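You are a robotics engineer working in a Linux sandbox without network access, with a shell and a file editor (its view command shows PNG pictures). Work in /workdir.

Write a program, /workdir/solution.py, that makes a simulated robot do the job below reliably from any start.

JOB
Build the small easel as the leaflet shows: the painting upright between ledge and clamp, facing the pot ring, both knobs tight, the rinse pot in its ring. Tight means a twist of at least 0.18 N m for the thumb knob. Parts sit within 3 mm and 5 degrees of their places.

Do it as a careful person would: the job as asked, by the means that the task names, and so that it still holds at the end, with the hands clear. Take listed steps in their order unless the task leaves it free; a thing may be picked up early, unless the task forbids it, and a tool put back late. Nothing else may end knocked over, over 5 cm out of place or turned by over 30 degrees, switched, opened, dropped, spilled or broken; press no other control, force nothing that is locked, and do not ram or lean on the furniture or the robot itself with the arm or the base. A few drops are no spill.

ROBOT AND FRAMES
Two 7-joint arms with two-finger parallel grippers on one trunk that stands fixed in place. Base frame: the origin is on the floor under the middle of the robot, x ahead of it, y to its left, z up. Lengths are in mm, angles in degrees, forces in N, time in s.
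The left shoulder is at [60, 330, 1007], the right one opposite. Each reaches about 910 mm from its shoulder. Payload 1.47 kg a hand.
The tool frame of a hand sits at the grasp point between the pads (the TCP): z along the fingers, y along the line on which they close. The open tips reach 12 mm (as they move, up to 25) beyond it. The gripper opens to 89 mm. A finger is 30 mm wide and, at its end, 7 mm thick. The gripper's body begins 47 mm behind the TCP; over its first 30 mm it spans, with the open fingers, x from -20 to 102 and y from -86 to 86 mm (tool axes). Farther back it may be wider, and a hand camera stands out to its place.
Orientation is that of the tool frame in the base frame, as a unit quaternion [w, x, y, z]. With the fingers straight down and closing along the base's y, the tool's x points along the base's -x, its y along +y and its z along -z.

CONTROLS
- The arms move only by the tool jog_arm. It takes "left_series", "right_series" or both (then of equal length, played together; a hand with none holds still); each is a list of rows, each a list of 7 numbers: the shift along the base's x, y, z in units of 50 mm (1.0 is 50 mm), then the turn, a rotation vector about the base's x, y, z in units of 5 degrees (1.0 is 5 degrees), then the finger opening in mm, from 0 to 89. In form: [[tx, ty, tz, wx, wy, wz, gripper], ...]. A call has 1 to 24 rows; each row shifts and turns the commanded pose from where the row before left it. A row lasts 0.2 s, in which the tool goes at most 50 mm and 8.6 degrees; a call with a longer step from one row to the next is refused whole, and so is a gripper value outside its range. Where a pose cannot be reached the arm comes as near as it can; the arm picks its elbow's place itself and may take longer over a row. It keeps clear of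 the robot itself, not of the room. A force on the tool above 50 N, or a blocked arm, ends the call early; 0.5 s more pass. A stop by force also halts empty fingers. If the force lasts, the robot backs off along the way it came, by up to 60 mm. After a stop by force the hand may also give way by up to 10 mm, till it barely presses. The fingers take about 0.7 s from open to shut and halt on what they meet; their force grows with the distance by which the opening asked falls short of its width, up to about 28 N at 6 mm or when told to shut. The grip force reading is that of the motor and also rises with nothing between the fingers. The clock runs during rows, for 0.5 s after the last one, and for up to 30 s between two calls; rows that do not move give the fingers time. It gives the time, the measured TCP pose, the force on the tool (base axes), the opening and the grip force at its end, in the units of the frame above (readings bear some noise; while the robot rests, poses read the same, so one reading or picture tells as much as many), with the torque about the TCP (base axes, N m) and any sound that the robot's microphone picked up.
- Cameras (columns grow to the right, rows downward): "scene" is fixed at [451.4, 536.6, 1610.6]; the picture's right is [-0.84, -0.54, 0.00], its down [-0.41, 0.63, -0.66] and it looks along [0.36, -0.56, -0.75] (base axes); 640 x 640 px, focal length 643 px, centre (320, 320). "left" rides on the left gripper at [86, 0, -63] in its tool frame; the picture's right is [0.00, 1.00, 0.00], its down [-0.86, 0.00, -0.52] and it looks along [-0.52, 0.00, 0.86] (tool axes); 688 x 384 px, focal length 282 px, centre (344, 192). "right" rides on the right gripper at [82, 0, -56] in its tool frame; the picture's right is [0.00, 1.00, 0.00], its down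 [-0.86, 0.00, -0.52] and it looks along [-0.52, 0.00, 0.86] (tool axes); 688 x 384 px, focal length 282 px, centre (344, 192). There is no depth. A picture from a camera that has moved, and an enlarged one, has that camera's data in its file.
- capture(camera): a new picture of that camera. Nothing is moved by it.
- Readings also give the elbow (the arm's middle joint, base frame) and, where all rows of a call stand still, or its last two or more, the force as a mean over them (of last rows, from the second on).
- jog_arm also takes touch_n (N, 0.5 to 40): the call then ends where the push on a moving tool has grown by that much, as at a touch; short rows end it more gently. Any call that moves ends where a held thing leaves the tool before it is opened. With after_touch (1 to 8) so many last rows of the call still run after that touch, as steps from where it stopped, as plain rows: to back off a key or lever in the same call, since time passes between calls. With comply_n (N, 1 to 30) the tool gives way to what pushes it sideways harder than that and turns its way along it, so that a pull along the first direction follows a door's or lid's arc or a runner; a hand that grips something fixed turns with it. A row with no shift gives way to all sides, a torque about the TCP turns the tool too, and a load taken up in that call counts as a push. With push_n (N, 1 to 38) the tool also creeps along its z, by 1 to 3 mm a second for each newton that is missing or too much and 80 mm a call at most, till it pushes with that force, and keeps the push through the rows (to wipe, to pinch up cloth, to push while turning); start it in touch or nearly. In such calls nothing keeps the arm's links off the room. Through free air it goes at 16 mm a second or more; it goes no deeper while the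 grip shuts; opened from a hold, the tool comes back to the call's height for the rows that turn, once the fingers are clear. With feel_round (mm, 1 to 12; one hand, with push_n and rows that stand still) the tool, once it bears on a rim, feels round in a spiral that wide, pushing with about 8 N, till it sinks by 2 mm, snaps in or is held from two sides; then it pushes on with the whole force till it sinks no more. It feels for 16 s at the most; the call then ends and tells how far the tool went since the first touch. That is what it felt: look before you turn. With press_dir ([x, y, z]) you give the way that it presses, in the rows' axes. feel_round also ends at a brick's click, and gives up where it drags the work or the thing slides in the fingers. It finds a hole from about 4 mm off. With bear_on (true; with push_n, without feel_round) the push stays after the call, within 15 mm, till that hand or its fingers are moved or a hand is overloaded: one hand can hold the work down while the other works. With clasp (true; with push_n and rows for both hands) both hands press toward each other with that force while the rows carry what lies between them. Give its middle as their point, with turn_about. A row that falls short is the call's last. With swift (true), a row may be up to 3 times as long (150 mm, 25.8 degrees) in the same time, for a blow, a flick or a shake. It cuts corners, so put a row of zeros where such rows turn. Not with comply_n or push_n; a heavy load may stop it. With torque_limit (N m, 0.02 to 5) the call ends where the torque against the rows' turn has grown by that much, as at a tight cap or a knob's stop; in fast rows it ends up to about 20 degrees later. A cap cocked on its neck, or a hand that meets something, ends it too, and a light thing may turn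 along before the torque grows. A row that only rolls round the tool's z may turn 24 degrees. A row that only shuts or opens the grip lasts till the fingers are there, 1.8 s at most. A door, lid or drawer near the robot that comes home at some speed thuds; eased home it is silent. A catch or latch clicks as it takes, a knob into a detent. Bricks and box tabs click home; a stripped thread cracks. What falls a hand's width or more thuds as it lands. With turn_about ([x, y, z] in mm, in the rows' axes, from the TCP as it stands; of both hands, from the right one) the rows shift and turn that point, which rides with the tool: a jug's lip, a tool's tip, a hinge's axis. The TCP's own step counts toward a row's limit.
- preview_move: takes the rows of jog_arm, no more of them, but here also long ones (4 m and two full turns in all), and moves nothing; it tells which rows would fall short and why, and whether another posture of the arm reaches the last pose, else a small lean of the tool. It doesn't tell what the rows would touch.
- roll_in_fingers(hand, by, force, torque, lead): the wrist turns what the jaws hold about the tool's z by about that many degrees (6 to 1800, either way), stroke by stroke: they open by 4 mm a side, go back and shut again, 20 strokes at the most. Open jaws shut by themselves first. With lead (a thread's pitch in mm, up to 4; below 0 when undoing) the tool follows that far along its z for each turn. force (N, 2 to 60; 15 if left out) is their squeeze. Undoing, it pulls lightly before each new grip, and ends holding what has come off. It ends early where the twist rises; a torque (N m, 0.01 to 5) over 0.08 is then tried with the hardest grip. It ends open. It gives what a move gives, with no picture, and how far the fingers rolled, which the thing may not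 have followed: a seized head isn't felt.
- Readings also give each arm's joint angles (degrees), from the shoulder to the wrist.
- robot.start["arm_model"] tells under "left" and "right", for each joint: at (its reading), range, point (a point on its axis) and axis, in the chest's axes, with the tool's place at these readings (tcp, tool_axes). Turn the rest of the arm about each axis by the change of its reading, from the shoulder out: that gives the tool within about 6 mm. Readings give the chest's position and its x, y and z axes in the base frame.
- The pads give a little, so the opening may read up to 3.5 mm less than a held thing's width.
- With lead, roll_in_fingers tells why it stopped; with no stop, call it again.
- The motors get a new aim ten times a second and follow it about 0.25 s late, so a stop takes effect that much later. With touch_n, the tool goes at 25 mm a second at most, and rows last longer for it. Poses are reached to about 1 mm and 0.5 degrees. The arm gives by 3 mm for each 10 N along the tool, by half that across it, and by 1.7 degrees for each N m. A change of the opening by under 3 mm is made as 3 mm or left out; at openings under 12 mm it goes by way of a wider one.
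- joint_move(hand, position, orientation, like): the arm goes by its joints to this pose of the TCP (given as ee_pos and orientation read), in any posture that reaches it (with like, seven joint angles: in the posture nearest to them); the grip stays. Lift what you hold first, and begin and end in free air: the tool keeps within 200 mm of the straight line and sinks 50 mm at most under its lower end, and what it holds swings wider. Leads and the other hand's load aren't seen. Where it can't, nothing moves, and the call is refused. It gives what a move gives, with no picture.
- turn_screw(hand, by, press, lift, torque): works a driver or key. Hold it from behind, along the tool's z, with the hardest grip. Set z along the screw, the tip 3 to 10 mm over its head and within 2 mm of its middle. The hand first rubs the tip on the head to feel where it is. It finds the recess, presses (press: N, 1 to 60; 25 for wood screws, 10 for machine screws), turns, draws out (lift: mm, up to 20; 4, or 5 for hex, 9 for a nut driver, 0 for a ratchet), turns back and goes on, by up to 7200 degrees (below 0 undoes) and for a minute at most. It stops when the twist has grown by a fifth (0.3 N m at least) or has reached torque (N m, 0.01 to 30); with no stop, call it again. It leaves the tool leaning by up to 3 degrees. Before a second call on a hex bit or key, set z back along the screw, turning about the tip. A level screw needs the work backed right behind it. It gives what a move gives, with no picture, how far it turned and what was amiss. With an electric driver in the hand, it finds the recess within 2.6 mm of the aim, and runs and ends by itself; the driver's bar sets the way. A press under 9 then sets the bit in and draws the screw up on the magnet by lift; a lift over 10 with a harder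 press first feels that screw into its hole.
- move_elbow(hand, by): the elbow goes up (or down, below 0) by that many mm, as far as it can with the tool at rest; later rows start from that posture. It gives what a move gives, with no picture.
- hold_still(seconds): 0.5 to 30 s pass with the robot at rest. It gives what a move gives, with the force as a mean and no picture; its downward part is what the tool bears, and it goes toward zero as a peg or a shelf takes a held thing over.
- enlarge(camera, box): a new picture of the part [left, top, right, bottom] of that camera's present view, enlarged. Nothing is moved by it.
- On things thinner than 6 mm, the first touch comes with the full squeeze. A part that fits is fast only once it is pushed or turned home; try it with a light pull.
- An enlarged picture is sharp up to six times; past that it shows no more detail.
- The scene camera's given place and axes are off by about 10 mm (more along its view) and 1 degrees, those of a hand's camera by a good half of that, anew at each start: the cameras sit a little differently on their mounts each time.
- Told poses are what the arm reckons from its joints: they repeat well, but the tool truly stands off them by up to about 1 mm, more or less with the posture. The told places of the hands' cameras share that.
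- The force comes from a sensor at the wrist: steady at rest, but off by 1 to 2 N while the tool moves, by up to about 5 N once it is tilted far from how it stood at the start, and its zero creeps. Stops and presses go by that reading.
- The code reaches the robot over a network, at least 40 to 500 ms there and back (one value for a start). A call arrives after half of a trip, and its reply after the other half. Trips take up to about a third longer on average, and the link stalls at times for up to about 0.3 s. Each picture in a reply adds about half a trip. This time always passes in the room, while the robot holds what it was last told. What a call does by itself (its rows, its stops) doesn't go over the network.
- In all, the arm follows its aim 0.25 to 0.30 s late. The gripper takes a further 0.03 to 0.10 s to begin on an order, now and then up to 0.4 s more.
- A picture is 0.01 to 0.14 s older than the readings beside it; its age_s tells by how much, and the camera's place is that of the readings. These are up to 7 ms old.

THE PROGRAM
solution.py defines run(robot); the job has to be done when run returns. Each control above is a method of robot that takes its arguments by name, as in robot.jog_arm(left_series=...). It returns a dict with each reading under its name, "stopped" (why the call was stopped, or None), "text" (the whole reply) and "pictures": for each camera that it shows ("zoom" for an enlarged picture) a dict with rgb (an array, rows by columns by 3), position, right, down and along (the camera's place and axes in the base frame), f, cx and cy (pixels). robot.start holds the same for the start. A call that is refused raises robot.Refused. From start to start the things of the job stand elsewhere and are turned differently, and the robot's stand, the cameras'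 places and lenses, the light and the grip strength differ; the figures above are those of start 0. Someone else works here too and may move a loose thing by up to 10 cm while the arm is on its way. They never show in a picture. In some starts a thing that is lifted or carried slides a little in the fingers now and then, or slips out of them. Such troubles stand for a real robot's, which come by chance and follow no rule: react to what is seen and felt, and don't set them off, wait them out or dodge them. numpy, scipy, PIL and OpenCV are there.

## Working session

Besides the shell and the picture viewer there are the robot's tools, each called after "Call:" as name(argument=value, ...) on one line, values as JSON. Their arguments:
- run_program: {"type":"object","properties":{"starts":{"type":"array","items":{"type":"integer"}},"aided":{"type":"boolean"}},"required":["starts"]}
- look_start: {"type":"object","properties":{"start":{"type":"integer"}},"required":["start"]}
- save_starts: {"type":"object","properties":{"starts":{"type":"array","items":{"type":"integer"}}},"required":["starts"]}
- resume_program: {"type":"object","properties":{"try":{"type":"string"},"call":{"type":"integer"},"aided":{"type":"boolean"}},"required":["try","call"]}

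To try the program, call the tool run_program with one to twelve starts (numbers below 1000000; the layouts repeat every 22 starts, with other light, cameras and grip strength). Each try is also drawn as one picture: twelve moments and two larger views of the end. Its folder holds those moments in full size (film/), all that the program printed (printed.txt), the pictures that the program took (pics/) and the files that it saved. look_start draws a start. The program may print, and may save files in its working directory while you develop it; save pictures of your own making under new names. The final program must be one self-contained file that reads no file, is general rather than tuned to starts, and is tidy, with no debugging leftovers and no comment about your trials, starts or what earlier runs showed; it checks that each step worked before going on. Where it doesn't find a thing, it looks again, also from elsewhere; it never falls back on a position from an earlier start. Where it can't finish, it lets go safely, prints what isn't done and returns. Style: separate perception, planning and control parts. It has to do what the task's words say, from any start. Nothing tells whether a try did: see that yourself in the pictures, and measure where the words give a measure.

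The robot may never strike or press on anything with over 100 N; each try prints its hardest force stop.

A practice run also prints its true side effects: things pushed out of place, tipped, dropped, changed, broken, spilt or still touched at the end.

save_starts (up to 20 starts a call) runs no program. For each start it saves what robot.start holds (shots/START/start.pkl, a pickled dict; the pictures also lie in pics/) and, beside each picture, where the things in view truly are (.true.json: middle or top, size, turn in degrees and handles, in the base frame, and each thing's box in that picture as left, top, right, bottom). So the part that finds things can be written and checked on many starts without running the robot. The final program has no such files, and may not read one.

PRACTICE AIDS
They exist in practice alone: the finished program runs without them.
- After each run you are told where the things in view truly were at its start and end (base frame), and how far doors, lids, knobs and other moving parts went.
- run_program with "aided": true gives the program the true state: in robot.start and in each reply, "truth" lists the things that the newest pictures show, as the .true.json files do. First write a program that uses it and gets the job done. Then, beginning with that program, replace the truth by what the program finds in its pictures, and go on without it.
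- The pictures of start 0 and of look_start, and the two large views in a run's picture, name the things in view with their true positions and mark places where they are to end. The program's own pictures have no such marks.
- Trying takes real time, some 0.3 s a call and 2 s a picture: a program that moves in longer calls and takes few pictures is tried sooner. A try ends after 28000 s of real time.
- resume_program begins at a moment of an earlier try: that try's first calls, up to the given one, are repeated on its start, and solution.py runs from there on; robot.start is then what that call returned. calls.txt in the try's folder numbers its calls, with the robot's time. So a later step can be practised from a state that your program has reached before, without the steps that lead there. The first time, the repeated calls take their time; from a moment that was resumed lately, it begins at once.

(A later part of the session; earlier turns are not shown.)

```bash
cd /workdir/dev; cat src/40_planning.py
```

```text
# ======================================================================================
# Planning: grasps, postures and free ways
# ======================================================================================
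Grasp = namedtuple("Grasp", "T width cost")             # T: the tool in the part's frame
Route = namedtuple("Route", "poses postures out cost")  # in to a seat, then out by the shift `out`
Move = namedtuple("Move", "arm thing grasp seat pick place cost hook", defaults=[None])
OPEN_TO_PICK, OPEN_TO_LEAVE = 22., 14.      # the fingers open this much beyond a part's width
LIFT = 55.
AWKWARD = 9.                # a move that costs more is better made in two stages
LEVEL = ("base", "pot")     # these are carried level
WORKING_PLACE = shift(600, -75, TABLE_Z) @ turn(Z, 23)      # about here both arms reach the mast tops


class Seat:
    """A pose that a part has or is to get, and the way into it as shifts from that pose."""

    def __init__(self, T, way=(Z * LIFT,), on_table=True, straight=False, guided=0.):
        self.T, self.way, self.on_table = T, list(way), on_table
        self.straight = straight    # the tool has to point along the part's axis
        self.guided = guided        # from this height down, the part runs on a mast or in a socket
        self.up = unit(way[-1])

    def turned(self, S):
        return Seat(self.T @ S, self.way, self.on_table, self.straight, self.guided)

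    def shifts(self, spacing=45.):
        return spread(self.way + [np.zeros(3)], spacing)


def seat_for(world, kind, number):
    """The seat of a part on the easel as it now stands; there are two each for some kinds."""
    base = world.one("base").T
    if kind == "pot":
        return Seat(base @ RING, [Z * 40, Z * 20], False)
    if kind == "mast":
        T = (base @ MAST_FRAME @ shift(MAST_X * (1, -1)[number], 0, -17) @ turn(X, -MAST_PLAY)
             @ shift(z=-16.7))
        return Seat(T, [T[:3, 2] * 62, T[:3, 2] * 41], False, guided=15)
    masts = {mast.place: mast.T for mast in world.all("mast") if mast.mounted}
    feet, marks = (np.array([apply(masts[k], Z * z) for k in (0, 1)])
                   for z in (0, max(HEIGHTS[kind], MAST_WOOD)))
    if kind in ("spacer", "knob"):
        feet, marks = feet[[number]], marks[[number]]
    up = unit(marks.mean(0) - feet.mean(0))
    T = frame(feet.mean(0) + up * HEIGHTS[kind], base[:3, 1], up)
    if kind == "painting":
        return Seat(T @ shift(y=-18), [up * 35 - T[:3, 1] * 25, up * 15], False)
    clear = MAST_TIP + 6 - HEIGHTS[kind]
    return Seat(T, [up * (clear + 16), up * clear], False, kind == "knob",
                MAST_WOOD - 13 - HEIGHTS[kind])


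def entry_of(thing, seat):
    """The point to look at when a part is about to go into its seat."""
    middle = apply(seat.T, thing.shape.middle) + seat.way[-1]
    return middle - seat.up * dict(mast=130, painting=50).get(thing.kind, 15)


def cheapest(moves):
    return min(filter(None, moves), key=lambda move: move.cost, default=None)


def first_of(moves):
    return next(filter(None, moves), None)


def spread(points, spacing):
    """Points along a broken line, its corners included."""
    return np.array([points[0]] + [a + (b - a) * t for a, b in zip(points, points[1:]) for t in
                                   np.linspace(0, 1, int(norm(b - a) / spacing) + 2)[1:]])


def padded(balls):
    """Balls with a margin that grows with their size: the fingers are known best."""
    return balls + np.clip(balls[..., 3:] * .3, 1.5, 12) * [0, 0, 0, 1]


def strain(q):
    """How awkward postures are."""
    beyond = np.maximum(0, np.maximum(EASY_LOW - q, q - EASY_HIGH))
    across = np.maximum(0, q[..., 0] - 55) * (q[..., 1] > -10)     # the elbow is before the chest
    folded = np.maximum(0, 15 - q[..., 5])                          # the wrist is bent backward
    return (((beyond / 13) ** 2).sum(-1) + (across / 20) ** 2 + (folded / 25) ** 2
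            + (q[..., 2] / 90) ** 2 + (q[..., 4] / 200) ** 2)


def stretch_cost(arm, T):
    """A quick guess at the strain of tool poses, from the wrist's distance alone."""
    axis = T[..., :3, 2]
    v = arm.shoulder - T[..., :3, 3] + (LINKS[5, 2] + LINKS[6, 2]) * axis
    far = np.hypot((v * axis).sum(-1), norm(np.cross(v, axis), axis=-1) + LINKS[5, 0])
    cost = (np.maximum(far - 600, 0) / 25) ** 2 + (np.maximum(330 - far, 0) / 40) ** 2
    return np.where(far < 646, cost, np.inf)


def grasps_of(shape, arm, grips=None):
    """The ways to hold a part, rated by how much of the pads bears and how far from its middle."""
    grasps = []
    for axis, width, points in grips or shape.grips:
        tip = finger_tip(width)
        around = frame((0, 0, 0), Z if abs(axis[2]) < .9 else X, axis)
        aims = [around[:3, :3] @ heading(angle) for angle in np.arange(0, 360, 7.5)]
        T = np.array([frame((0, 0, 0), side * axis, aim) for aim in aims for side in (-1, 1)])
        T = np.concatenate([moved(T, point - (tip - depth) * T[:, :3, 2])
                            for point in points for depth in (-11, -8, -4, 0, 4, 8, 13)])
        pads = np.array([(x, 0, tip - z, 0) for x in np.arange(-14, 15, 2)
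                         for z in np.arange(1, 32, 2)], float)
        spots = carried(T, pads)[..., :3]
        bears = box_distances(spots, shape.boxes).min(-1) < 0
        count = np.maximum(bears.sum(1), 1)
        lever = norm((spots * bears[..., None]).sum(1) / count[:, None] - shape.middle, axis=1)
        aside = (pads[:, 0] * bears).sum(1) / count
        cost = (1 + (lever / 70) ** 2) * 100 / count + (aside / 8) ** 2
        if shape.round:     # the pads have to bear across the part's axis
            inner = (np.abs(pads[:, 0]) < 11) & (pads[:, 2] < tip - 4)
            count *= (bears & inner & (norm(spots[..., :2], axis=-1) < 1.5)).any(1)
        body = arm.hand_balls(width)
        free = clearance(carried(T, padded(body[body[:, 2] < tip - 45])), shape.boxes) > 0
        grasps += [Grasp(T[k], width, cost[k]) for k in np.flatnonzero(free & (count >= 28))]
    return grasps


class Planner:
    """Works out where the arms can go in the world as it is believed to be."""

    def __init__(self, world):
        self.world = world
        self.known_grasps = {}
        self.refused = {hand: [] for hand in HANDS}     # postures, each with the other arm's
        self.missed = []                                # tool poses at which a grip failed
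        self.chance = np.random.default_rng(0)

    def grasps(self, thing):
        if thing.kind not in self.known_grasps:
            self.known_grasps[thing.kind] = grasps_of(thing.shape, self.world.arms["left"])
        return self.known_grasps[thing.kind]

    def bar(self, arm, q):
        self.refused[arm.name].append(np.r_[q, self.world.arms[OTHER[arm.name]].q])

    def barred(self, arm, q):
        """Which of the postures q (..., 7) the robot has refused with the other arm as it is."""
        refused = np.reshape(self.refused[arm.name], (-1, 14))
        still = np.abs(refused[:, 7:] - self.world.arms[OTHER[arm.name]].q).max(1) < 12
        return (np.abs(q[..., None, :] - refused[still, :7]).max(-1) < 12).any(-1)

    def ways_out(self, seat, T):
        """Shifts by which open hands at the poses T might leave a seat."""
        up = np.broadcast_to(seat.up, T[..., :3, 2].shape)
        if seat.on_table:
            return [up * LIFT]
        back = -T[..., :3, 2]
        aside = back - up * (back * up).sum(-1, keepdims=True)
        return [back * 60, unit(unit(aside) + .5 * up) * 65]

    def rate_hands(self, arm, thing, seat, grasps):
        """For each grasp, a guess at the cost of the hand at a seat, and its best way out."""
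        others = self.world.boxes(without=[thing])
        everything = others + thing.boxes(seat.T)
        T = seat.T @ np.array([grasp.T for grasp in grasps])
        widths = np.array([grasp.width for grasp in grasps])
        shifts = seat.shifts(25.)
        cost = stretch_cost(arm, moved(T[:, None], shifts[[0, -1]])).max(1)
        misses = sum((norm(T[:, :3, 3] - M[:3, 3], axis=1) < 12) & (T[:, :3, 2] @ M[:3, 2] > .97)
                     for M in self.missed) * seat.on_table
        cost = np.where((T[:, 2, 2] > .3) | (misses > 1), np.inf, cost + 2 * misses)
        if seat.straight:   # turned so that the wrist has half a turn of screwing before it
            away = unit(seat.T[:3, 3] - arm.shoulder)
            cost[(T[:, :3, 2] @ seat.T[:3, 2] > -.999) | (T[:, :3, 1] @ away < .5)] = np.inf
        outs = np.zeros((len(T), 3))
        for width in set(widths):
            shut = padded(arm.hand_balls(width))
            opened = padded(arm.hand_balls(width + (OPEN_TO_PICK if seat.on_table else OPEN_TO_LEAVE)))
            left = np.flatnonzero(np.isfinite(cost) & (widths == width))
            room = np.full(len(T), 99.)
            for balls, v, boxes in [(shut, shifts[-1], others), (opened, shifts[-1], everything)] + [
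                    (shut, v, others) for v in shifts[:-1]]:
                if len(left):
                    room[left] = np.minimum(room[left], clearance(carried(moved(T[left], v), balls), boxes))
                    cost[left[room[left] < 0]] = np.inf
                    left = left[room[left] >= 0]
            best = np.full(len(left), -np.inf)
            for out in self.ways_out(seat, T[left]) if len(left) else []:
                gaps = [clearance(carried(moved(T[left], out * t), opened), everything)
                        for t in (.2, .45, .7, 1)]
                usable = (np.min(gaps, 0) >= 0) & np.isfinite(stretch_cost(arm, moved(T[left], out)))
                better = usable & (gaps[-1] > best)
                best[better], outs[left[better]] = gaps[-1][better], out[better]
            cost[left] += np.where(best > 4, .5 / (1 + room[left]), np.inf)
        return cost, outs

    def chain(self, arm, poses, near=None):
        """The best postures along tool poses, and their cost; None where there are none."""
        def worth(q):
            return strain(q) + (0 if near is None else (np.abs(q - near).max(-1) / 160) ** 2)
        q = arm.inverse(poses[0])
        q = q[~self.barred(arm, q)]
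        q = q[np.argsort(worth(q))[:60:5]]
        if not len(q):
            return None
        chains, fine = [], np.ones(len(q), bool)
        for T in poses:
            q, arrived = arm.follow(q, T)
            fine &= arrived & ((q > JOINT_LOW + 4) & (q < JOINT_HIGH - 4)).all(1) & (q[:, 3] > 27)
            if not fine.any():
                return None
            chains.append(q)
        chains = np.stack(chains, 1)[fine]
        room = clearance(padded(arm.link_balls(chains))[..., 3:, :], self.world.boxes()).min(1)
        cost = worth(chains[:, 0]) / 2 + strain(chains).max(1) / 2 + 8 / (4 + np.maximum(room, 0))
        cost[(room < 0) | (chains[:, 0, 3] > 150) | (chains[:, 0, 5] > 120)] = np.inf
        return (chains[cost.argmin()], cost.min()) if np.isfinite(cost.min()) else None

    def route(self, arm, seat, G, out, near=None):
        """The postures for going into a seat, with the tool at G in the part's frame, and out."""
        poses = moved(seat.T @ G, np.vstack([seat.shifts(), out / 2, out]))
        found = self.chain(arm, poses, near)
        return found and Route(poses, found[0], out, found[1])

    def options(self, arm, thing, seat, grasps):
        """Every (cost, grasp, way out) that suits the hand at a seat, best first."""
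        cost, outs = self.rate_hands(arm, thing, seat, grasps)
        return sorted(((cost[k] + grasps[k].cost, grasps[k], outs[k])
                       for k in np.flatnonzero(np.isfinite(cost))), key=lambda option: option[0])

    def direct_move(self, thing, seat, origin=None, grasps=None, turns=None, enough=8):
        """The best way to bring a part into a seat with one grasp, or None."""
        origin, pairs = origin or Seat(thing.T), []
        for arm in self.world.arms.values():
            picks = self.options(arm, thing, origin, grasps or self.grasps(thing))[:400]
            for S in (turns or thing.shape.same) if picks else []:
                goal = seat.turned(S)
                cost, outs = self.rate_hands(arm, thing, goal, [pick[1] for pick in picks])
                pairs += [(picks[k][0] + cost[k], arm, picks[k][1], goal, picks[k][2], outs[k])
                          for k in np.flatnonzero(np.isfinite(cost))]
        moves, tried = [], []
        for guess, arm, grasp, goal, up, out in sorted(pairs, key=lambda pair: pair[0]):
            ends = np.r_[(origin.T @ grasp.T)[:3, :3].ravel(), (goal.T @ grasp.T)[:3, :3].ravel(),
                         grasp.T[:3, 3] / 150, arm.sense]
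            if tried and norm(np.array(tried) - ends, axis=1).min() < .2:
                continue
            tried.append(ends)
            pick = self.route(arm, origin, grasp.T, up)
            place = pick and self.route(arm, goal, grasp.T, out, near=pick.postures[-1])
            if place:
                halfway = arm.forward((pick.postures[-1] + place.postures[0]) / 2)[0]
                swerve = apart(halfway, blend(pick.poses[-1], place.poses[0], .5))[1]
                cost = guess + pick.cost + place.cost + (swerve / (15 if thing.kind in LEVEL else 70)) ** 2
                moves.append(Move(arm, thing, grasp, goal, pick, place, cost))
            if len(moves) >= enough or len(tried) >= 60:
                break
        return cheapest(moves)

    def adjusting(self, thing, seat):
        """The move that takes hold of a mounted part and sets it right in its seat, or None."""
        lifted = [seat.up * 3]
        return self.direct_move(thing, Seat(seat.T, lifted, False, seat.straight),
                                Seat(thing.T, lifted, False), turns=[np.eye(4)])

    def nudging(self, spot, way, slants):
        """An arm and its route for touching a spot with its shut fingers, or None.

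        The tip moves along `way`, and the tool slants from that by one of the given angles.
        """
        side, boxes, options = frame((0, 0, 0), Z, way), self.world.boxes(), []
        T = np.array([side @ turn(heading(azimuth), slant) @ turn(Z, roll) for slant in slants
                      for azimuth in range(0, 360 if slant else 1, 30) for roll in range(0, 360, 15)])
        T = T[T[:, 2, 2] < 0]
        for arm in self.world.arms.values():
            balls = arm.hand_balls(0)
            tips = carried(T, balls[balls[:, 3] < 4])
            tips = tips[..., :3] + tips[..., 3:] * way
            ahead = tips @ way
            leading = (ahead > ahead.max(1, keepdims=True) - .1)[..., None]
            on = moved(T, spot - (tips * leading).sum(1) / leading.sum(1))
            poses = moved(on[:, None], np.outer((-35, 0), way))
            room = clearance(carried(poses, padded(balls[balls[:, 3] > 4])), boxes).min(1)
            cost = stretch_cost(arm, poses).max(1) + 6 / np.maximum(room, 1e-3)
            for k in np.argsort(cost)[:30]:
                found = cost[k] < 20 and self.chain(arm, poses[k], near=arm.q)
                if found:
                    options.append((arm, Route(poses[k], found[0], -35 * way, cost[k] + found[1])))
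        return min(options, key=lambda option: option[1].cost, default=None)

    def placing(self, arm, seat):
        """The move that brings what an arm holds into a seat, or None."""
        grasp = Grasp(inv(arm.in_hand), arm.gap, 0.)
        for cost, _, out in self.options(arm, arm.held, seat, [grasp]):
            place = self.route(arm, seat, grasp.T, out, near=arm.q)
            return place and Move(arm, arm.held, grasp, seat, None, place, cost + place.cost)
        return None

    def spare_places(self, thing, most=30):
        """Poses on free parts of the table, those in easy reach of both arms and off its edge first."""
        shape, boxes = thing.shape, self.world.boxes(without=[thing])[1:]
        if thing.kind != "base":
            boxes += self.world.one("base").boxes(WORKING_PLACE)
        spots = grid((self.world.table_edge + 50, -520), (800, 340), 20)
        reach = np.max([norm(spots - arm.shoulder, axis=1) for arm in self.world.arms.values()], 0)
        rests = shape.rests[ANY_WAY if shape.rest_like(thing.T) and thing.kind != "painting" else USUAL_WAY]
        places = []
        for spot in spots[np.argsort(reach + 1.6 * np.maximum(0, self.world.table_edge + 110 - spots[:, 0]))]:
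            T = (pose(spot) @ turn(Z, self.chance.uniform(0, 360))
                 @ rests[self.chance.integers(len(rests)) * (len(places) % 2)])
            balls = carried(T, shape.balls)
            if (balls[:, 0].min() > self.world.table_edge + 25 and clearance(balls, boxes) > 30
                    and all(sum(apart(T, other)) > 50 for other in places)):
                places.append(T)
                if len(places) == most:
                    break
        return places

    def relay(self, thing, seat, limit=np.inf):
        """A move to a place from which a part can be brought to its seat at a cost within the limit."""
        def uprightness(T):
            return max((T @ S)[2, :3] @ thing.shape.rests[0][2, :3] for S in thing.shape.same)
        righting = None
        for T in self.spare_places(thing):
            first = self.direct_move(thing, Seat(T), enough=3)
            second = first and self.direct_move(thing, seat, Seat(T), enough=3)
            if second and max(first.cost, second.cost) < limit:
                return first
            if first and uprightness(T) > uprightness(thing.T) + .5:
                righting = righting or first
        return righting

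    def clearing(self, thing):
        """A move that takes a close neighbour of a part to a free place, or None."""
        balls = carried(thing.T, thing.shape.balls)
        for other in self.world.standing(without=[thing]):
            if (not other.mounted and other.kind not in ("painting", "stand", "leaflet")
                    and clearance(balls, other.boxes()) < 25):
                move = first_of(self.direct_move(other, Seat(T), enough=3) for T in self.spare_places(other))
                if move:
                    return move
        return None

    def putting_down(self, arm):
        """A move that sets down what an arm holds on a free part of the table, or None."""
        places = self.spare_places(arm.held, 120)
        for drop, T, S in itertools.product((0, 5, 12), places, arm.held.shape.same):
            move = self.placing(arm, Seat(moved(T @ S, Z * drop)))
            if move:
                return move._replace(seat=Seat(T @ S))
        return None

    def towing(self, base, target):
        """A move that drags the base, without turning it, a stretch toward a pose; or None."""
        boxes = self.world.boxes(without=self.world.going_with(base))[1:]
        way = (target - base.T)[:3, 3] * [1, 1, 0]
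        way *= 65 / max(norm(way), 65)
        goals = [moved(base.T, way + np.cross(Z, way) * aside) for aside in (0, .15, -.15, .3, -.3)]
        goal = max(goals, key=lambda T: min(clearance(carried(T, base.shape.balls), boxes), 15))
        from_end, moves = Seat(base.T, [base.T[:3, :3] @ (-50, 0, 12)], False), []
        for grips, here in ((RING_GRIPS, Seat(base.T)), (BLOCK_END_GRIPS, from_end)):
            move = self.direct_move(base, here, here, grasps_of(base.shape, self.world.arms["left"], grips))
            there = here.turned(inv(base.T) @ goal)
            place = move and self.route(move.arm, there, move.grasp.T, move.place.out, move.pick.postures[-1])
            moves.append(place and move._replace(seat=there, place=place, cost=move.cost + place.cost))
        return cheapest(moves)

    def hook(self, move, front, tilt):
        """The route on which the far finger tips the painting forward into a move's grasp."""
        arm, T, G = move.arm, move.thing.T, move.grasp.T
        others, best = self.world.boxes(without=[move.thing]), None
        dip = 130 - apply(G, [(x, 0, finger_tip(50)) for x in (-16, 16)])[:, 2].min()
        corner = shift(0, -front * 8.5, 130)
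        for pitch, gap in itertools.product(tilt + np.arange(0, 36, 6), (44, 56, 68, 80)):
            start = (T @ corner @ turn(X, -front * pitch) @ inv(corner)
                     @ moved(G, (0, front * (gap / 2 - 11), dip - 17)))
            poses = [moved(start, Z * z) for z in (LIFT, 25, 10)]
            poses = np.array(poses + [blend(start, move.pick.poses[-3], t) for t in np.linspace(0, 1, 5)]
                             + list(move.pick.poses[-2:]))
            hand = carried(poses, arm.hand_balls(gap))
            if clearance(hand[:4], move.thing.boxes()).min() > 1.5 and clearance(hand, others).min() > 10:
                found = self.chain(arm, poses, near=move.pick.postures[0])
                if found and (not best or found[1] + pitch / 30 + gap / 60 < best[0].cost):
                    best = Route(poses, found[0], move.pick.out, found[1] + pitch / 30 + gap / 60), gap
        return best

    def tilting_move(self, painting, seat):
        """The move for a painting that is out of reach till it is tipped forward with its stand."""
        to_robot = self.world.arms["right"].shoulder - painting.middle
        front = np.sign(to_robot @ painting.T[:3, 1])
        pivot, moves = shift(0, front * 35, -STAND_FOOT), []
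        for tilt in range(6, 33, 4):
            T = painting.T @ pivot @ turn(X, -front * tilt) @ inv(pivot)
            move = self.direct_move(painting, seat, Seat(T, [T[:3, 2] * LIFT]), enough=4)
            hook = move and self.hook(move, front, tilt)
            if hook:
                cost = move.cost - move.pick.cost + hook[0].cost + tilt / 8
                moves.append(move._replace(pick=hook[0], hook=hook[1], cost=cost))
        return cheapest(moves)

    def next_move(self, things, seat):
        """The best move that brings one of the things into the seat, or else nearer to that."""
        def best(plan, *limit):
            return cheapest(plan(thing, seat, *limit) for thing in things)
        move = best(self.direct_move)
        if things[0].kind == "painting":
            move = move or best(self.tilting_move)
        elif move and move.cost > AWKWARD:
            move = best(self.relay, AWKWARD - 3) or move
        move = move or best(self.relay) or first_of(map(self.clearing, things))
        if not move:
            raise Trouble(f"the {things[0].kind} cannot be reached")
        return move
```

```bash
cd /workdir/dev; cat src/00_head.py src/25_world.py src/50_control.py; cat dbg.py o_drop.py f2.py build.sh
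```

```text
"""Builds the small easel: masts, spacers, ledge, painting, clamp, head rail, knobs, rinse pot.

Sections: geometry and part models, robot model, perception, planning, control, the job.
Lengths are in mm, angles in degrees, and a pose is a 4 x 4 matrix in the robot's base frame.
"""
import itertools
from collections import namedtuple

import cv2
import numpy as np
from scipy.sparse.csgraph import dijkstra
from scipy.spatial.transform import Rotation


class Trouble(Exception):
    """A step did not go as planned; it may be tried again."""


# ======================================================================================
# Geometry
# ======================================================================================
X, Y, Z = np.eye(3)
inv, norm = np.linalg.inv, np.linalg.norm


def unit(v):
    v = np.asarray(v, float)
    return v / np.maximum(norm(v, axis=-1, keepdims=True), 1e-12)


def pose(p=(0, 0, 0), R=np.eye(3)):
    T = np.eye(4)
    T[:3, :3], T[:3, 3] = R, p
    return T


def shift(x=0., y=0., z=0.):
    return pose((x, y, z))


def twist(v):
    """Pose from a shift and a rotation vector."""
    return pose(v[:3], Rotation.from_rotvec(np.radians(v[3:6])).as_matrix())


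def turn(axis, angle):
    return twist(np.r_[0, 0, 0, unit(axis) * angle])


def apply(T, points):
    return np.asarray(points, float) @ T[:3, :3].T + T[:3, 3]


def frame(p, y, z):
    """Pose at p with the given z axis and its y axis as near to y as can be."""
    z = unit(z)
    x = unit(np.cross(y, z))
    return pose(p, np.array([x, np.cross(z, x), z]).T)


def step_between(A, B):
    """Shift and rotation vector, in base axes, that lead from pose A to pose B."""
    spin = Rotation.from_matrix(B[:3, :3] @ A[:3, :3].T).as_rotvec()
    return np.r_[B[:3, 3] - A[:3, 3], np.degrees(spin)]


def apart(A, B):
    """Distance and angle between two poses."""
    d = step_between(A, B)
    return norm(d[:3]), norm(d[3:])


def blend(A, B, t):
    d = step_between(A, B) * t
    return pose(A[:3, 3] + d[:3], twist(d)[:3, :3] @ A[:3, :3])


def heading(angle):
    return np.array([np.cos(np.radians(angle)), np.sin(np.radians(angle)), 0.])


def yaw_of(v):
    return np.degrees(np.arctan2(v[1], v[0]))


def box(lo, hi, T=np.eye(4)):
    """A box as its middle pose and half sizes."""
    lo, hi = np.asarray(lo, float), np.asarray(hi, float)
    return T @ pose((lo + hi) / 2), np.abs(hi - lo) / 2


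def box_distances(points, boxes):
    """Signed distances of points (..., 3) from each of the boxes: (..., boxes)."""
    R = np.concatenate([T[:3, :3] for T, _ in boxes], axis=1)
    offset = np.concatenate([T[:3, 3] @ T[:3, :3] for T, _ in boxes])
    d = np.abs(points @ R - offset) - np.concatenate([half for _, half in boxes])
    a, b, c = d[..., 0::3], d[..., 1::3], d[..., 2::3]
    outside = np.sqrt(np.maximum(a, 0) ** 2 + np.maximum(b, 0) ** 2 + np.maximum(c, 0) ** 2)
    return outside + np.minimum(np.maximum(np.maximum(a, b), c), 0)


def hidden(points, eye, boxes, balls=()):
    """Which of the points (n, 3) have a box or a ball between themselves and the eye."""
    rays = eye - points
    covered = np.zeros(len(points), bool)
    if len(boxes):
        R = np.concatenate([T[:3, :3] for T, _ in boxes], axis=1)
        start = points @ R - np.concatenate([T[:3, 3] @ T[:3, :3] for T, _ in boxes])
        half, pace = np.concatenate([half for _, half in boxes]) - .4, rays @ R + 1e-9
        ends = np.array([(-half - start) / pace, (half - start) / pace])
        ends = ends.reshape(2, len(points), len(boxes), 3)
        enters, leaves = ends.min(0).max(-1), ends.max(0).min(-1)
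        covered |= (np.maximum(enters, 0) < np.minimum(leaves, 1)).any(1)
    if len(balls):
        to_ball, away = balls[:, :3] - eye, -unit(rays)
        along = away @ to_ball.T
        covered |= (((to_ball ** 2).sum(1) - along ** 2 < balls[:, 3] ** 2) & (along > 0)
                    & (along < norm(rays, axis=1)[:, None])).any(1)
    return covered


def fill_with_balls(boxes, largest=14.):
    """Balls (x, y, z, radius) that roughly fill the boxes."""
    balls = []
    for T, half in boxes:
        r = np.clip(half.min(), 4., largest)
        spans = [np.linspace(-max(h - r, 0), max(h - r, 0), int(np.ceil(max(h - r, 0) / r)) + 1)
                 for h in half]
        centres = apply(T, list(itertools.product(*spans)))
        balls.append(np.c_[centres, np.full(len(centres), r)])
    return np.concatenate(balls)


def carried(T, balls):
    """Balls moved by one pose or by a stack of poses."""
    centres = balls[:, :3] @ np.swapaxes(T[..., :3, :3], -1, -2) + T[..., None, :3, 3]
    return np.concatenate([centres, np.broadcast_to(balls[:, 3:], centres.shape[:-1] + (1,))], -1)


def moved(T, v):
    """Poses (..., 4, 4) shifted by vectors (..., 3) in base axes."""
    T = T + np.zeros(np.shape(v)[:-1] + (4, 4))
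    T[..., :3, 3] += v
    return T


def clearance(balls, boxes):
    """The least gap between balls (..., n, 4) and the boxes."""
    centres = balls[..., :3].reshape(-1, 3)
    lo, hi = centres.min(0, initial=1e4), centres.max(0, initial=-1e4)
    near = [(T, half) for T, half in boxes
            if norm(np.clip(T[:3, 3], lo, hi) - T[:3, 3]) < norm(half) + 150] or boxes[:1]
    return (box_distances(balls[..., :3], near).min(-1) - balls[..., 3]).min(-1)


def gap_between(balls, others):
    """The least gap between balls (..., n, 4) and other balls (m, 4)."""
    a, b = balls[..., :3], others[:, :3]
    square = (a * a).sum(-1)[..., None] - 2 * a @ b.T + (b * b).sum(-1)
    return (np.sqrt(np.maximum(square, 0)) - balls[..., 3:] - others[:, 3]).min((-1, -2))


class World:
    """What the program believes about the arms, the table and the things on it."""

    def __init__(self, arms):
        self.arms = arms
        self.things = []
        self.table_edge = 480.
        self.unseen = [box((470, -700, TABLE_Z), (1500, 600, TABLE_Z + 150)),
                       box((790, -700, TABLE_Z), (1500, 600, TABLE_Z + 300))]
        self.lens_errors = {camera: np.eye(4) for camera in HANDS + ("scene",)}
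        self.table_colours = {}

    def all(self, kind):
        return [thing for thing in self.things if thing.kind == kind]

    def one(self, kind):
        return self.all(kind)[0]

    def seated(self, kind, number):
        return next((thing for thing in self.all(kind) if thing.place == number), None)

    def standing(self, without=()):
        """The things that no hand holds."""
        held = [arm.held for arm in self.arms.values()]
        return [thing for thing in self.things if thing not in held and thing not in without]

    def going_with(self, thing):
        """A thing and those that move along when it is pushed."""
        if thing.kind == "base":
            return [other for other in self.things if other.mounted or other is thing]
        stands = self.all("stand") if thing.kind == "painting" else []
        return [thing] + [stand for stand in stands if norm(stand.middle - thing.middle) < 80]

    def carry(self, thing, T):
        """Gives a thing a new pose; the base takes along what is mounted on it."""
        change = T @ inv(thing.T)
        for other in self.going_with(thing) if thing.kind == "base" else []:
            other.T = change @ other.T
        thing.T = T

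    def missing(self):
        """The kinds of the kit's parts that are not found, in the kit's groups."""
        groups = [[kind for k, kind in enumerate(kinds) if kinds[:k + 1].count(kind) > len(self.all(kind))]
                  for kinds in KIT]
        return [kinds for kinds in groups if kinds]

    def boxes(self, without=()):
        """Boxes round all that a hand has to keep off."""
        table = box((self.table_edge - 15, -1000, TABLE_Z - 300), (1500, 1000, TABLE_Z))
        trunk = box((-250, -420, 0), (150, 420, 980))
        bounds = [box((-250, -1000, 0), (1500, -670, 2000)), box((400, 650, 0), (1500, 1000, 1100))]
        things = [b for thing in self.standing(without) for b in thing.boxes()]
        return [table, trunk] + bounds + self.unseen + things

    def solids(self, without=()):
        """Boxes that can hide a thing from a camera."""
        return [(thing.T @ B, half) for thing in self.things if thing not in without
                for B, half in thing.shape.solids]

    def robot_screens(self, camera):
        """Boxes and balls for the parts of the robot that can block a camera's view."""
        boxes, balls = [], []
        for arm in self.arms.values():
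            boxes += [(arm.T @ B, half + 1) for B, half in finger_boxes(arm.gap)]
            body = arm.hand_balls(arm.gap)
            body = body[(body[:, 2] < -50) & ((body[:, 0] < 30) | (arm.name != camera))]
            balls += [carried(arm.T, body), arm.link_balls(arm.q) + [0, 0, 0, 12]]
        return boxes, np.vstack(balls)




# ======================================================================================
# Control
# ======================================================================================
REST = np.array([-10, -20, 0, 125, 0, 50, 0.])      # a posture above and short of the table
PARKED = np.array([-30, -10, 0, 140, 60, 70, 0.])   # one low at the side, facing the work


class Refusal(Trouble):
    """The robot would not take an order."""


def tool_pose(reply, hand):
    w, x, y, z = reply[hand + "_orientation"]
    return pose(reply[hand + "_ee_pos"], Rotation.from_quat([x, y, z, w]).as_matrix())


class Control:
    """Sends orders to the robot and keeps the world's arms up to date."""

    def __init__(self, robot):
        self.robot, start = robot, robot.start
        self.world = World({
            hand: Arm(hand, start["arm_model"][hand], start["chest position"],
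                      inv(tool_pose(start, hand)) @ camera_pose(start["pictures"][hand]))
            for hand in HANDS})
        self.planner = Planner(self.world)
        self.asked_gap = dict.fromkeys(HANDS, FULL_GAP)
        self.note(start)

    def note(self, reply):
        for hand, arm in self.world.arms.items():
            if hand + "_ee_pos" in reply:
                arm.stand_at(np.array(reply[hand + "_joint angles"]), tool_pose(reply, hand))
                arm.gap = float(np.clip(reply[hand + "_finger_gap"], 0, FULL_GAP))
                arm.force = np.array(reply[hand + "_wrist_force"])
                if arm.held:
                    self.world.carry(arm.held, arm.T @ arm.in_hand)

    def call(self, name, **arguments):
        try:
            reply = getattr(self.robot, name)(**arguments)
        except self.robot.Refused as refusal:
            raise Refusal(f"{name} refused: {refusal}") from None
        self.note(reply)
        for arm in self.world.arms.values():
            if arm.lost_hold():
                raise Trouble(f"the {arm.held.kind} slipped out of the {arm.name} hand")
        return reply

    def go(self, arm, goal, room=None):
        """Moves an arm through free air to a posture; the other arm makes way where it must.

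        `room` is balls that cover what the arm needs there.
        """
        other = self.world.arms[OTHER[arm.name]]
        if room is None:
            room = np.vstack([arm.link_balls(goal), carried(arm.forward(goal)[0], arm.load_balls())])
        if gap_between(other.balls(), room) < 25:
            self.travel(other, REST)
        if not (self.travel(arm, goal) or self.travel(other, REST) and self.travel(arm, goal)):
            raise Trouble(f"no free way for the {arm.name} arm")

    def travel(self, arm, goal):
        """Follows a free way to a posture; tells whether there was one."""
        for _ in range(4):
            way = [] if np.abs(goal - arm.q).max() < 1 else self.planner.way(arm, goal)
            if way is None:
                break
            if all(self.swing(arm, q) for q in way):
                return True
            if max(apart(arm.T, arm.forward(goal)[0])) < 3 and np.abs(goal - arm.q).max() < 30:
                return True     # the robot chose a posture of its own, close to the one asked
            if self.planner.barred(arm, goal):
                break
        return False

    def swing(self, arm, q):
        """Moves straight in the joints, by halves if it is refused; tells whether the arm got there."""
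        readings = q - arm.joint_errors
        T = arm.forward(readings)[0]
        x, y, z, w = Rotation.from_matrix(T[:3, :3]).as_quat()
        try:
            reply = self.call("joint_move", hand=arm.name, position=T[:3, 3].tolist(),
                              orientation=[w, x, y, z], like=readings.tolist())
        except Refusal:
            if np.abs(q - arm.q).max() > 30:
                return self.swing(arm, (arm.q + q) / 2) and self.swing(arm, q)
            self.planner.bar(arm, q)
            return False
        if reply["stopped"]:
            raise Trouble(f"the {arm.name} arm was stopped: {reply['stopped']}")
        return np.abs(arm.q - q).max() < 15

    def rows(self, arm, rows, **options):
        """Plays rows of (shift, turn, opening); tells why they were cut short, if they were."""
        for k in range(0, len(rows), 24):
            series = (np.array(rows[k:k + 24]) / [50, 50, 50, 5, 5, 5, 1]).tolist()
            reply = self.call("jog_arm", **{arm.name + "_series": series}, **options)
            if reply["stopped"]:
                return reply["stopped"]
        return None

    def glide(self, arm, *poses, pace=20., gap=None, **options):
        """Moves the tool along straight lines through the poses, `pace` mm to a row."""
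        if gap is not None:
            self.asked_gap[arm.name] = float(np.clip(gap, 0, FULL_GAP))
        rows = []
        for A, B in zip((arm.T,) + poses, poses):
            step = step_between(A, B)
            n = int(max(norm(step[:3]) / pace, norm(step[3:]) / min(pace / 2, 7))) + 1
            rows += [np.r_[step / n, self.asked_gap[arm.name]]] * n
        return self.rows(arm, rows, **options)

    def grip(self, arm, gap):
        self.asked_gap[arm.name] = float(np.clip(gap, 0, FULL_GAP))
        self.rows(arm, [np.r_[np.zeros(6), self.asked_gap[arm.name]]])

    def close_on(self, arm, thing, grasp):
        """Shuts the fingers on a part; they centre and square it. Tells whether they hold it."""
        off = step_between(np.eye(4), inv(thing.T @ grasp.T) @ arm.T) * [1, 0, 1, 0, 1, 0]
        self.grip(arm, 0)
        if not -(9 if thing.kind == "painting" else 3.5) < arm.gap - grasp.width < 3:
            return False
        arm.held, arm.held_gap, arm.in_hand = thing, arm.gap, inv(grasp.T @ twist(off))
        self.world.carry(thing, arm.T @ arm.in_hand)
        thing.place = None
        return True

    def release(self, arm, gap):
        arm.held = None
        self.grip(arm, gap)


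# ---------------- dev wrapper ----------------
import pickle, os, time, traceback, builtins
np.set_printoptions(precision=1, suppress=True, linewidth=200)
KIND={'easel base':'base','easel mast':'mast','spacer block':'spacer','canvas ledge':'ledge','balloon painting':'painting','canvas clamp':'clamp','head rail':'rail','rinse pot':'pot','thumb knob':'knob','canvas stand':'stand'}
OPT={}
def flat_truth(tr):
    if isinstance(tr,dict):
        if 'things' in tr: return tr['things']
        return [t for v in tr.values() for t in flat_truth(v)]
    return list(tr or [])
class Rec:
    def __init__(s,robot,n=0):
        s.r=robot; s.start=robot.start; s.Refused=robot.Refused; s.n=n; s.log=open('log.txt','w'); s.f=open('rec.pkl','wb'); s.truth=[]; s.t=0
        s.keep('start',{},robot.start)
    def keep(s,name,k,r):
        d={a:b for a,b in r.items() if a!='pictures'}; d['pictures']={c:{a:(b if a!='rgb' else np.shape(b)) for a,b in p.items()} for c,p in (r.get('pictures') or {}).items()}
        pickle.dump(('call',s.n,name,k,d),s.f); s.f.flush()
        if r.get('pictures') and r.get('truth'):
            new=flat_truth(r['truth']); s.truth=[(s.n,t) for t in new]+[(n,t) for n,t in s.truth if n>s.n-3]
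    def say(s,*a): builtins.print(*a,file=s.log); s.log.flush()
    def __getattr__(s,name):
        def call(**k):
            if name=='roll_in_fingers' and OPT.get('skip_roll'): return {'stopped':'skipped twist','text':'','fingers rolled':2200}
            try: r=getattr(s.r,name)(**k)
            except s.Refused as e: s.say('  REFUSED',name,np.array(k.get('like',0)),np.array(k.get('position',0)),str(e)[:200]); raise
            s.n+=1; s.keep(name,k,r); s.t=r.get('time',s.t)
            h=k.get('hand') or ('left' if 'left_series' in k else 'right')
            a={a:(b if not a.endswith('series') else (len(b),np.round(np.sum(b,0)*[50,50,50,5,5,5,1/len(b)],1).tolist())) for a,b in k.items() if a not in('like','orientation','position','press_dir')}
            if name in('capture','enlarge'): s.say(' ',s.n,name,k['camera']); return r
            extra=[l[:260] for l in r['text'].split('\n') if not l.startswith(('left_','right_','time','chest','stopped')) and 'joints allow' not in l and l.strip()][:4]
            s.say(' ',s.n,name[:5],h[0],*[b if x.endswith('series') else f'{x}={b}' for x,b in a.items() if x!='hand'],np.array(k['like']).round() if 'like' in k else '','dq%.0f'%np.abs(np.array(k['like'])-r[h+'_joint angles']).max() if 'like' in k else '','t=%.0f'%s.t,'p',r.get(h+'_ee_pos'),'F',r.get(h+'_wrist_force'),'g',r.get(h+'_finger_gap'),('STOP '+r['stopped'][:110]) if r['stopped'] else '',extra or '')
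            return r
        return call
def state_of(j):
    w=j.world
    return dict(arms={h:{k:(v if k!='held' else None) for k,v in a.__dict__.items()} for h,a in w.arms.items()},things=[(t.kind,t.T.copy(),t.place) for t in w.things],
        held={h:(w.things.index(a.held) if a.held in w.things else None) for h,a in w.arms.items()},world={k:v for k,v in w.__dict__.items() if k not in('arms','things')},gaps=dict(j.control.asked_gap),tight=set(j.tight),used=j.eyes.used,
        first={c:{**p,'rgb':np.shape(p['rgb'])} for c,p in j.eyes.first_pictures.items()})
def job_from(st,robot):
    w=World({}); w.__dict__.update(st['world'])
    for h,d in st['arms'].items():
        a=Arm.__new__(Arm); a.joint_errors=np.zeros(7); a.told=(d['q'],d['T']); a.__dict__.update(d); w.arms[h]=a
    for k,T,p in st['things']:
        t=Thing(k,T.copy()); t.place=p; w.things.append(t)
    for h,i in st['held'].items(): w.arms[h].held=None if i is None else w.things[i]
    c=Control.__new__(Control); c.robot=robot; c.world=w; c.planner=Planner(w); c.asked_gap=dict(st['gaps'])
    e=Eyes.__new__(Eyes); e.control,e.world,e.planner,e.used=c,w,c.planner,st['used']; e.base_lost=False; e.first_pictures={k:{**p,'rgb':np.zeros(p['rgb'],np.uint8)} for k,p in st['first'].items()}
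    j=Job.__new__(Job); j.control,j.world,j.planner,j.eyes=c,w,c.planner,e; j.tight=set(st.get('tight',())); j.easel_spot=w.one('base').middle if w.things else np.full(3,np.inf)
    return j
def versus(R,t):
    ts=[x for n,x in R.truth if KIND.get(x['name'])==t.kind]
    if not ts: return '%s %s'%(t.kind,t.middle)
    x=min(ts,key=lambda x:norm(np.array(x['centre'])-t.middle)); k=2 if t.kind=='mast' and abs(t.T[2,2])<.5 else 0
    return '%s %s err %s yaw %.1f/%s tilt %.1f/%s'%(t.kind,t.middle,t.middle-x['centre'],yaw_of(t.T[:,k])-90*(k==2),x['yaw'],np.degrees(np.arccos(min(1,abs(t.T[2,2])))),x.get('tilt'))
def instrument(j,R):
    global print, fit
    def print(*a): builtins.print(*a); R.say('!!',*a,traceback.format_exc() if isinstance(a[-1],Exception) and not isinstance(a[-1],Trouble) else '')
    plain=fit; last=[]
    def fit(views,models,*a,**k):
        plain(views,models,*a,**k); last[:]=models
    def enc(a):
        return ('things',[j.world.things.index(x) for x in a]) if isinstance(a,list) else ('arm',a.name) if isinstance(a,Arm) else ('thing',j.world.things.index(a)) if isinstance(a,Thing) and a in j.world.things else ('val',a)
    def wrap(obj,name,after=None,snap=True):
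        f=getattr(obj,name)
        def g(*a,**k):
            if snap: pickle.dump(('state',R.n,name,[enc(x) for x in a],state_of(j)),R.f); R.f.flush()
            t=time.process_time()
            if name in('mount','place_base','recover','find_missing','adjust'): R.say('==',name,*[x for x in a],'call',R.n,'t=%.0f'%R.t)
            r=f(*a,**k)
            if after: R.say('#',name,after(r,*a),'cpu %.1f'%(time.process_time()-t))
            return r
        setattr(obj,name,g)
    sup=lambda: ' '.join('%s:%.2f/%d'%(m.thing.kind[:3],m.support,m.seen) for m in last)
    W=j.world
    offs=lambda: ' '.join('%s%s'%(t.kind[:3],j.offset(t)) for t in W.things if t.mounted and t.kind in('painting','clamp'))
    tr=lambda: ' '.join(versus(R,t) for t in W.things if t.mounted and t.kind in('painting','clamp'))
    wrap(j.eyes,'survey',lambda r:'edge %s '%W.table_edge+' '.join('%s %s'%(c,step_between(np.eye(4),E)) for c,E in W.lens_errors.items())+' dq '+' '.join(str(a.joint_errors.round(2).tolist()) for a in W.arms.values())+''.join('\n#    %s'%versus(R,t) for t in W.things))
    wrap(j.eyes,'find_missing',lambda r,*a:W.missing())
    wrap(j.eyes,'before_pick',lambda r,arm,t:versus(R,t))
    wrap(j.eyes,'before_placing',lambda r,arm,p:versus(R,arm.held)+' | '+sup())
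    wrap(j.eyes,'after_placing',lambda r,arm,t:'%s %s | %s | %d %s'%(r,versus(R,t),sup(),0,offs()))
    wrap(j.eyes,'between_fingers',lambda r,arm,t:'%s %s'%(r,sup()))
    wrap(j.eyes,'find_on_easel',lambda r,k,n:'%s %s %s'%(k,n,W.seated(k,n) and versus(R,W.seated(k,n))))
    wrap(j.eyes,'inspect',lambda r,a:'%s | %s | %s\n#    %s'%([t.kind for t in r],sup(),offs(),tr()))
    wrap(j,'level',lambda r,*a:r,False); wrap(j,'nudge',lambda r,*a:a[1:],False); wrap(j,'work_down',lambda r,*a:a[2],False)
    wrap(j.eyes,'find_stud',lambda r,t,v:versus(R,t),False)
    wrap(j,'adjust',lambda r,t:t.kind); wrap(j,'feel_for_stud',lambda r,*a:r,False); wrap(j,'tighten',lambda r,*a:r,False); wrap(j,'start_thread',lambda r,*a:r,False)
    wrap(j,'mount'); wrap(j,'place_base',lambda r:'%s %s'%(r,versus(R,W.one('base')))); wrap(j,'recover')
    wrap(j,'lower',lambda r,arm,seat,*a:'height %.1f lateral %s'%(r,apply(inv(seat.T),arm.held.T[:3,3])[:2]),False)
    wrap(j.planner,'next_move',lambda m,*a:'%s %s cost %.1f table %s hook %s toolz %s -> %s'%(m.arm.name,m.thing.middle,m.cost,m.seat.on_table,m.hook,m.pick.poses[0][:3,2].round(2).tolist(),m.place.poses[0][:3,2].round(2).tolist()),False)
def run(robot):
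    if 'resume' in OPT:
        n,st=pickle.load(open(OPT['resume'],'rb')); R=Rec(robot,n); j=job_from(st,R); j.control.note(robot.start); j.eyes.survey=lambda: None
    else: R=Rec(robot); j=Job(R)
    instrument(j,R)
    try: (OPT.get('main') or Job.run)(j)
    except Exception:
        R.say(traceback.format_exc()); builtins.print(traceback.format_exc()[-500:])
    import resource; R.say('END t=%.0f cpu %.0f mem %d'%(R.t,time.process_time(),resource.getrusage(0).ru_maxrss//1024))
# practice only: lets go of chosen parts in mid-carry, to try the recovery
def main(j):
    R,c,W=j.control.robot,j.control,j.world
    rng=np.random.default_rng(int(abs(sum(R.start['right_ee_pos'])*10)))
    todo=list(rng.choice(['base','mast','spacer','ledge','clamp','rail','knob','pot'],5,replace=False)); R.say('#> drops',todo)
    swing=c.swing
    def drop_swing(arm,q):
        if arm.held and arm.held.kind in todo and rng.random()<.65:
            mid=arm.q+(q-arm.q)*rng.uniform(.2,.9); p=apply(arm.forward(mid)[0]@arm.in_hand,arm.held.shape.middle)
            if p[0]>W.table_edge+60:
                todo.remove(arm.held.kind); swing(arm,mid); R.say('#> DROP',arm.held.kind,p)
                for g in(min(89,arm.held_gap+20),0): R.jog_arm(**{arm.name+'_series':[[0]*6+[g]]})
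        return swing(arm,q)
    c.swing=drop_swing
    fm=j.eyes.find_missing
    def find_missing(near=None):
        m=W.missing(); old=list(W.things); fm(near)
        if m:
            for t in W.things:
                if t not in old: R.say('#> found',versus(R,t),'rest',t.shape.rest_like(t.T))
            r=R.capture(camera='scene'); R.say('#> truth',*['%s %s tilt %s;'%(t['name'],t['centre'],t.get('tilt')) for t in flat_truth(r['truth']) if any(KIND.get(t['name']) in k for k in m)])
    j.eyes.find_missing=find_missing
    j.run()
OPT['main']=main
# job logic on the kinematic fake, vision stubbed
import sys; from fake import *
import traceback,os
class Eyes0:
    def __init__(s,c,n): s.world=c.world; s.n=n
    def survey(s):
        s.world.things=world_of(s.n).things+[Thing('leaflet',shift(865,200,740)@turn(Z,-90))]; s.world.unseen=[]; s.world.one('base').place=0
    base_lost=False
    def inspect(s,t): return []
    def __getattr__(s,k): return lambda *a,**kw: True
def main(n):
    f=Fake(n); f.roll_in_fingers=lambda **k: f.reply(stopped='twist',**{'fingers rolled':2200}); j=Job(f); j.feel_for_stud=lambda arm,seat: j.lower(arm,seat)<5; j.work_down=lambda *a:None; j.start_thread=lambda *a:True; j.eyes=Eyes0(j.control,n); out=[]
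    co=j.control.close_on; rel=j.control.release
    def close_on(arm,thing,grasp): f.width[arm.name]=grasp.width; return co(arm,thing,grasp)
    def release(arm,gap): f.width[arm.name]=0; return rel(arm,gap)
    j.control.close_on=close_on; j.control.release=release
    pk=j.pick
    def pick(m):
        out.append('%s%s%s:%s%.0f'%(m.thing.kind[:3],'>' if m.seat.on_table else '','^%.0f'%np.degrees(np.arccos(unit(m.pick.poses[-1][:3,3]-m.pick.poses[-3][:3,3])[2])) if m.hook else '',m.arm.name[0],m.cost)+(str(m.seat.T[:2,3].round()) if m.seat.on_table and m.thing.kind!='base' else '')); return pk(m)
    rl=j.planner.relay
    def relay(thing,seat,*lim):
        t=time.time(); m=rl(thing,seat,*lim); out.append('[relay %s %.0fs]'%(thing.kind,time.time()-t))
        if not m and not lim:
            P=j.planner; print('NO RELAY',n,thing.kind,thing.middle,j.world.one('base').T[:2,3],yaw_of(j.world.one('base').T[:,0]),{a.name:(len(P.options(a,thing,Seat(thing.T),P.grasps(thing))),len(P.options(a,thing,seat,P.grasps(thing)))) for a in j.world.arms.values()}); raise KeyError
        return m
    j.planner.relay=relay
    wy=j.planner.way
    def way(arm,goal):
        t=time.time(); r=wy(arm,goal)
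        if r is None:
            print('NOWAY',n,arm.name,arm.held and arm.held.kind,arm.q,goal,arm.T[:3,3],arm.T[:3,2],arm.forward(goal)[0][:3,3],j.planner.room(arm,np.array([arm.q,goal])),'%.0fs'%(time.time()-t))
            pickle.dump((j.world,arm.name,goal),open(f'/tmp/noway{n}.pkl','wb'))
        return r
    j.planner.way=way
    lv=j.leave
    def leave(m,number,travel=0):
        if m.thing.kind=='knob': out.append('J7=%.0f'%(m.arm.q[6]*m.arm.sense))
        lv(m,number,travel)
        if 'adj' in os.environ: out.append('adj+' if j.planner.adjusting(m.thing,seat_for(j.world,m.thing.kind,number)) else 'ADJ-')
    j.leave=leave
    nd=j.planner.nudging
    def nudging(*a):
        r=nd(*a); out.append('n:%s%.1f'%(r[0].name[0],r[1].cost) if r else 'NUDGE-'); return r
    j.planner.nudging=nudging
    def all_nudges():
        s=seat_for(j.world,'painting',0)
        for side in(1,-1): j.nudge(s,(side*90,0,60),-side*X,(40,55,70),0,6)
        j.nudge(s,(0,-7,100),Y,(25,40,55),2.5,2.5); j.nudge(seat_for(j.world,'clamp',0),(0,-31.7,20),Y-Z,(0,),3,4); return True
    j.look_over=all_nudges
    if 'shift' in os.environ:
        rng=np.random.default_rng(n+int(os.environ['shift'])); k=rng.integers(0,10); mt=j.mount; done=[]
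        def mount(*step):
            if step==STEPS[k] and not done:
                done.append(1); b=j.world.one('base'); others=j.world.boxes(without=j.world.going_with(b))[1:]
                for _ in range(500):
                    v=heading(rng.uniform(0,360))*rng.uniform(40,100); T=moved(b.T,v)
                    if clearance(carried(T,b.shape.balls),others)>5 and T[0,3]>560: j.world.carry(b,T); out.append('SHIFT%s'%v.round()); break
            return mt(*step)
        j.mount=mount
    j.pick=pick; t=time.time()
    try: j.run()
    except KeyError: pass
    except Exception: print(traceback.format_exc()[-900:])
    print(n,j.world.one('base').T[:2,3],round(yaw_of(j.world.one('base').T[:,0])),*out,'calls',f.n,'sim %.0f real %.0f'%(f.t,time.time()-t),flush=True)
for n in map(int,sys.argv[1:]): main(n)
#!/bin/bash
# usage: build.sh [extra files appended]  -> ../solution.py and ./sol.py (importable, no extras)
cd /workdir/dev; cat src/*.py > sol.py; cat src/*.py "$@" > ../solution.py; python3 -m py_compile ../solution.py && wc -l ../solution.py
```

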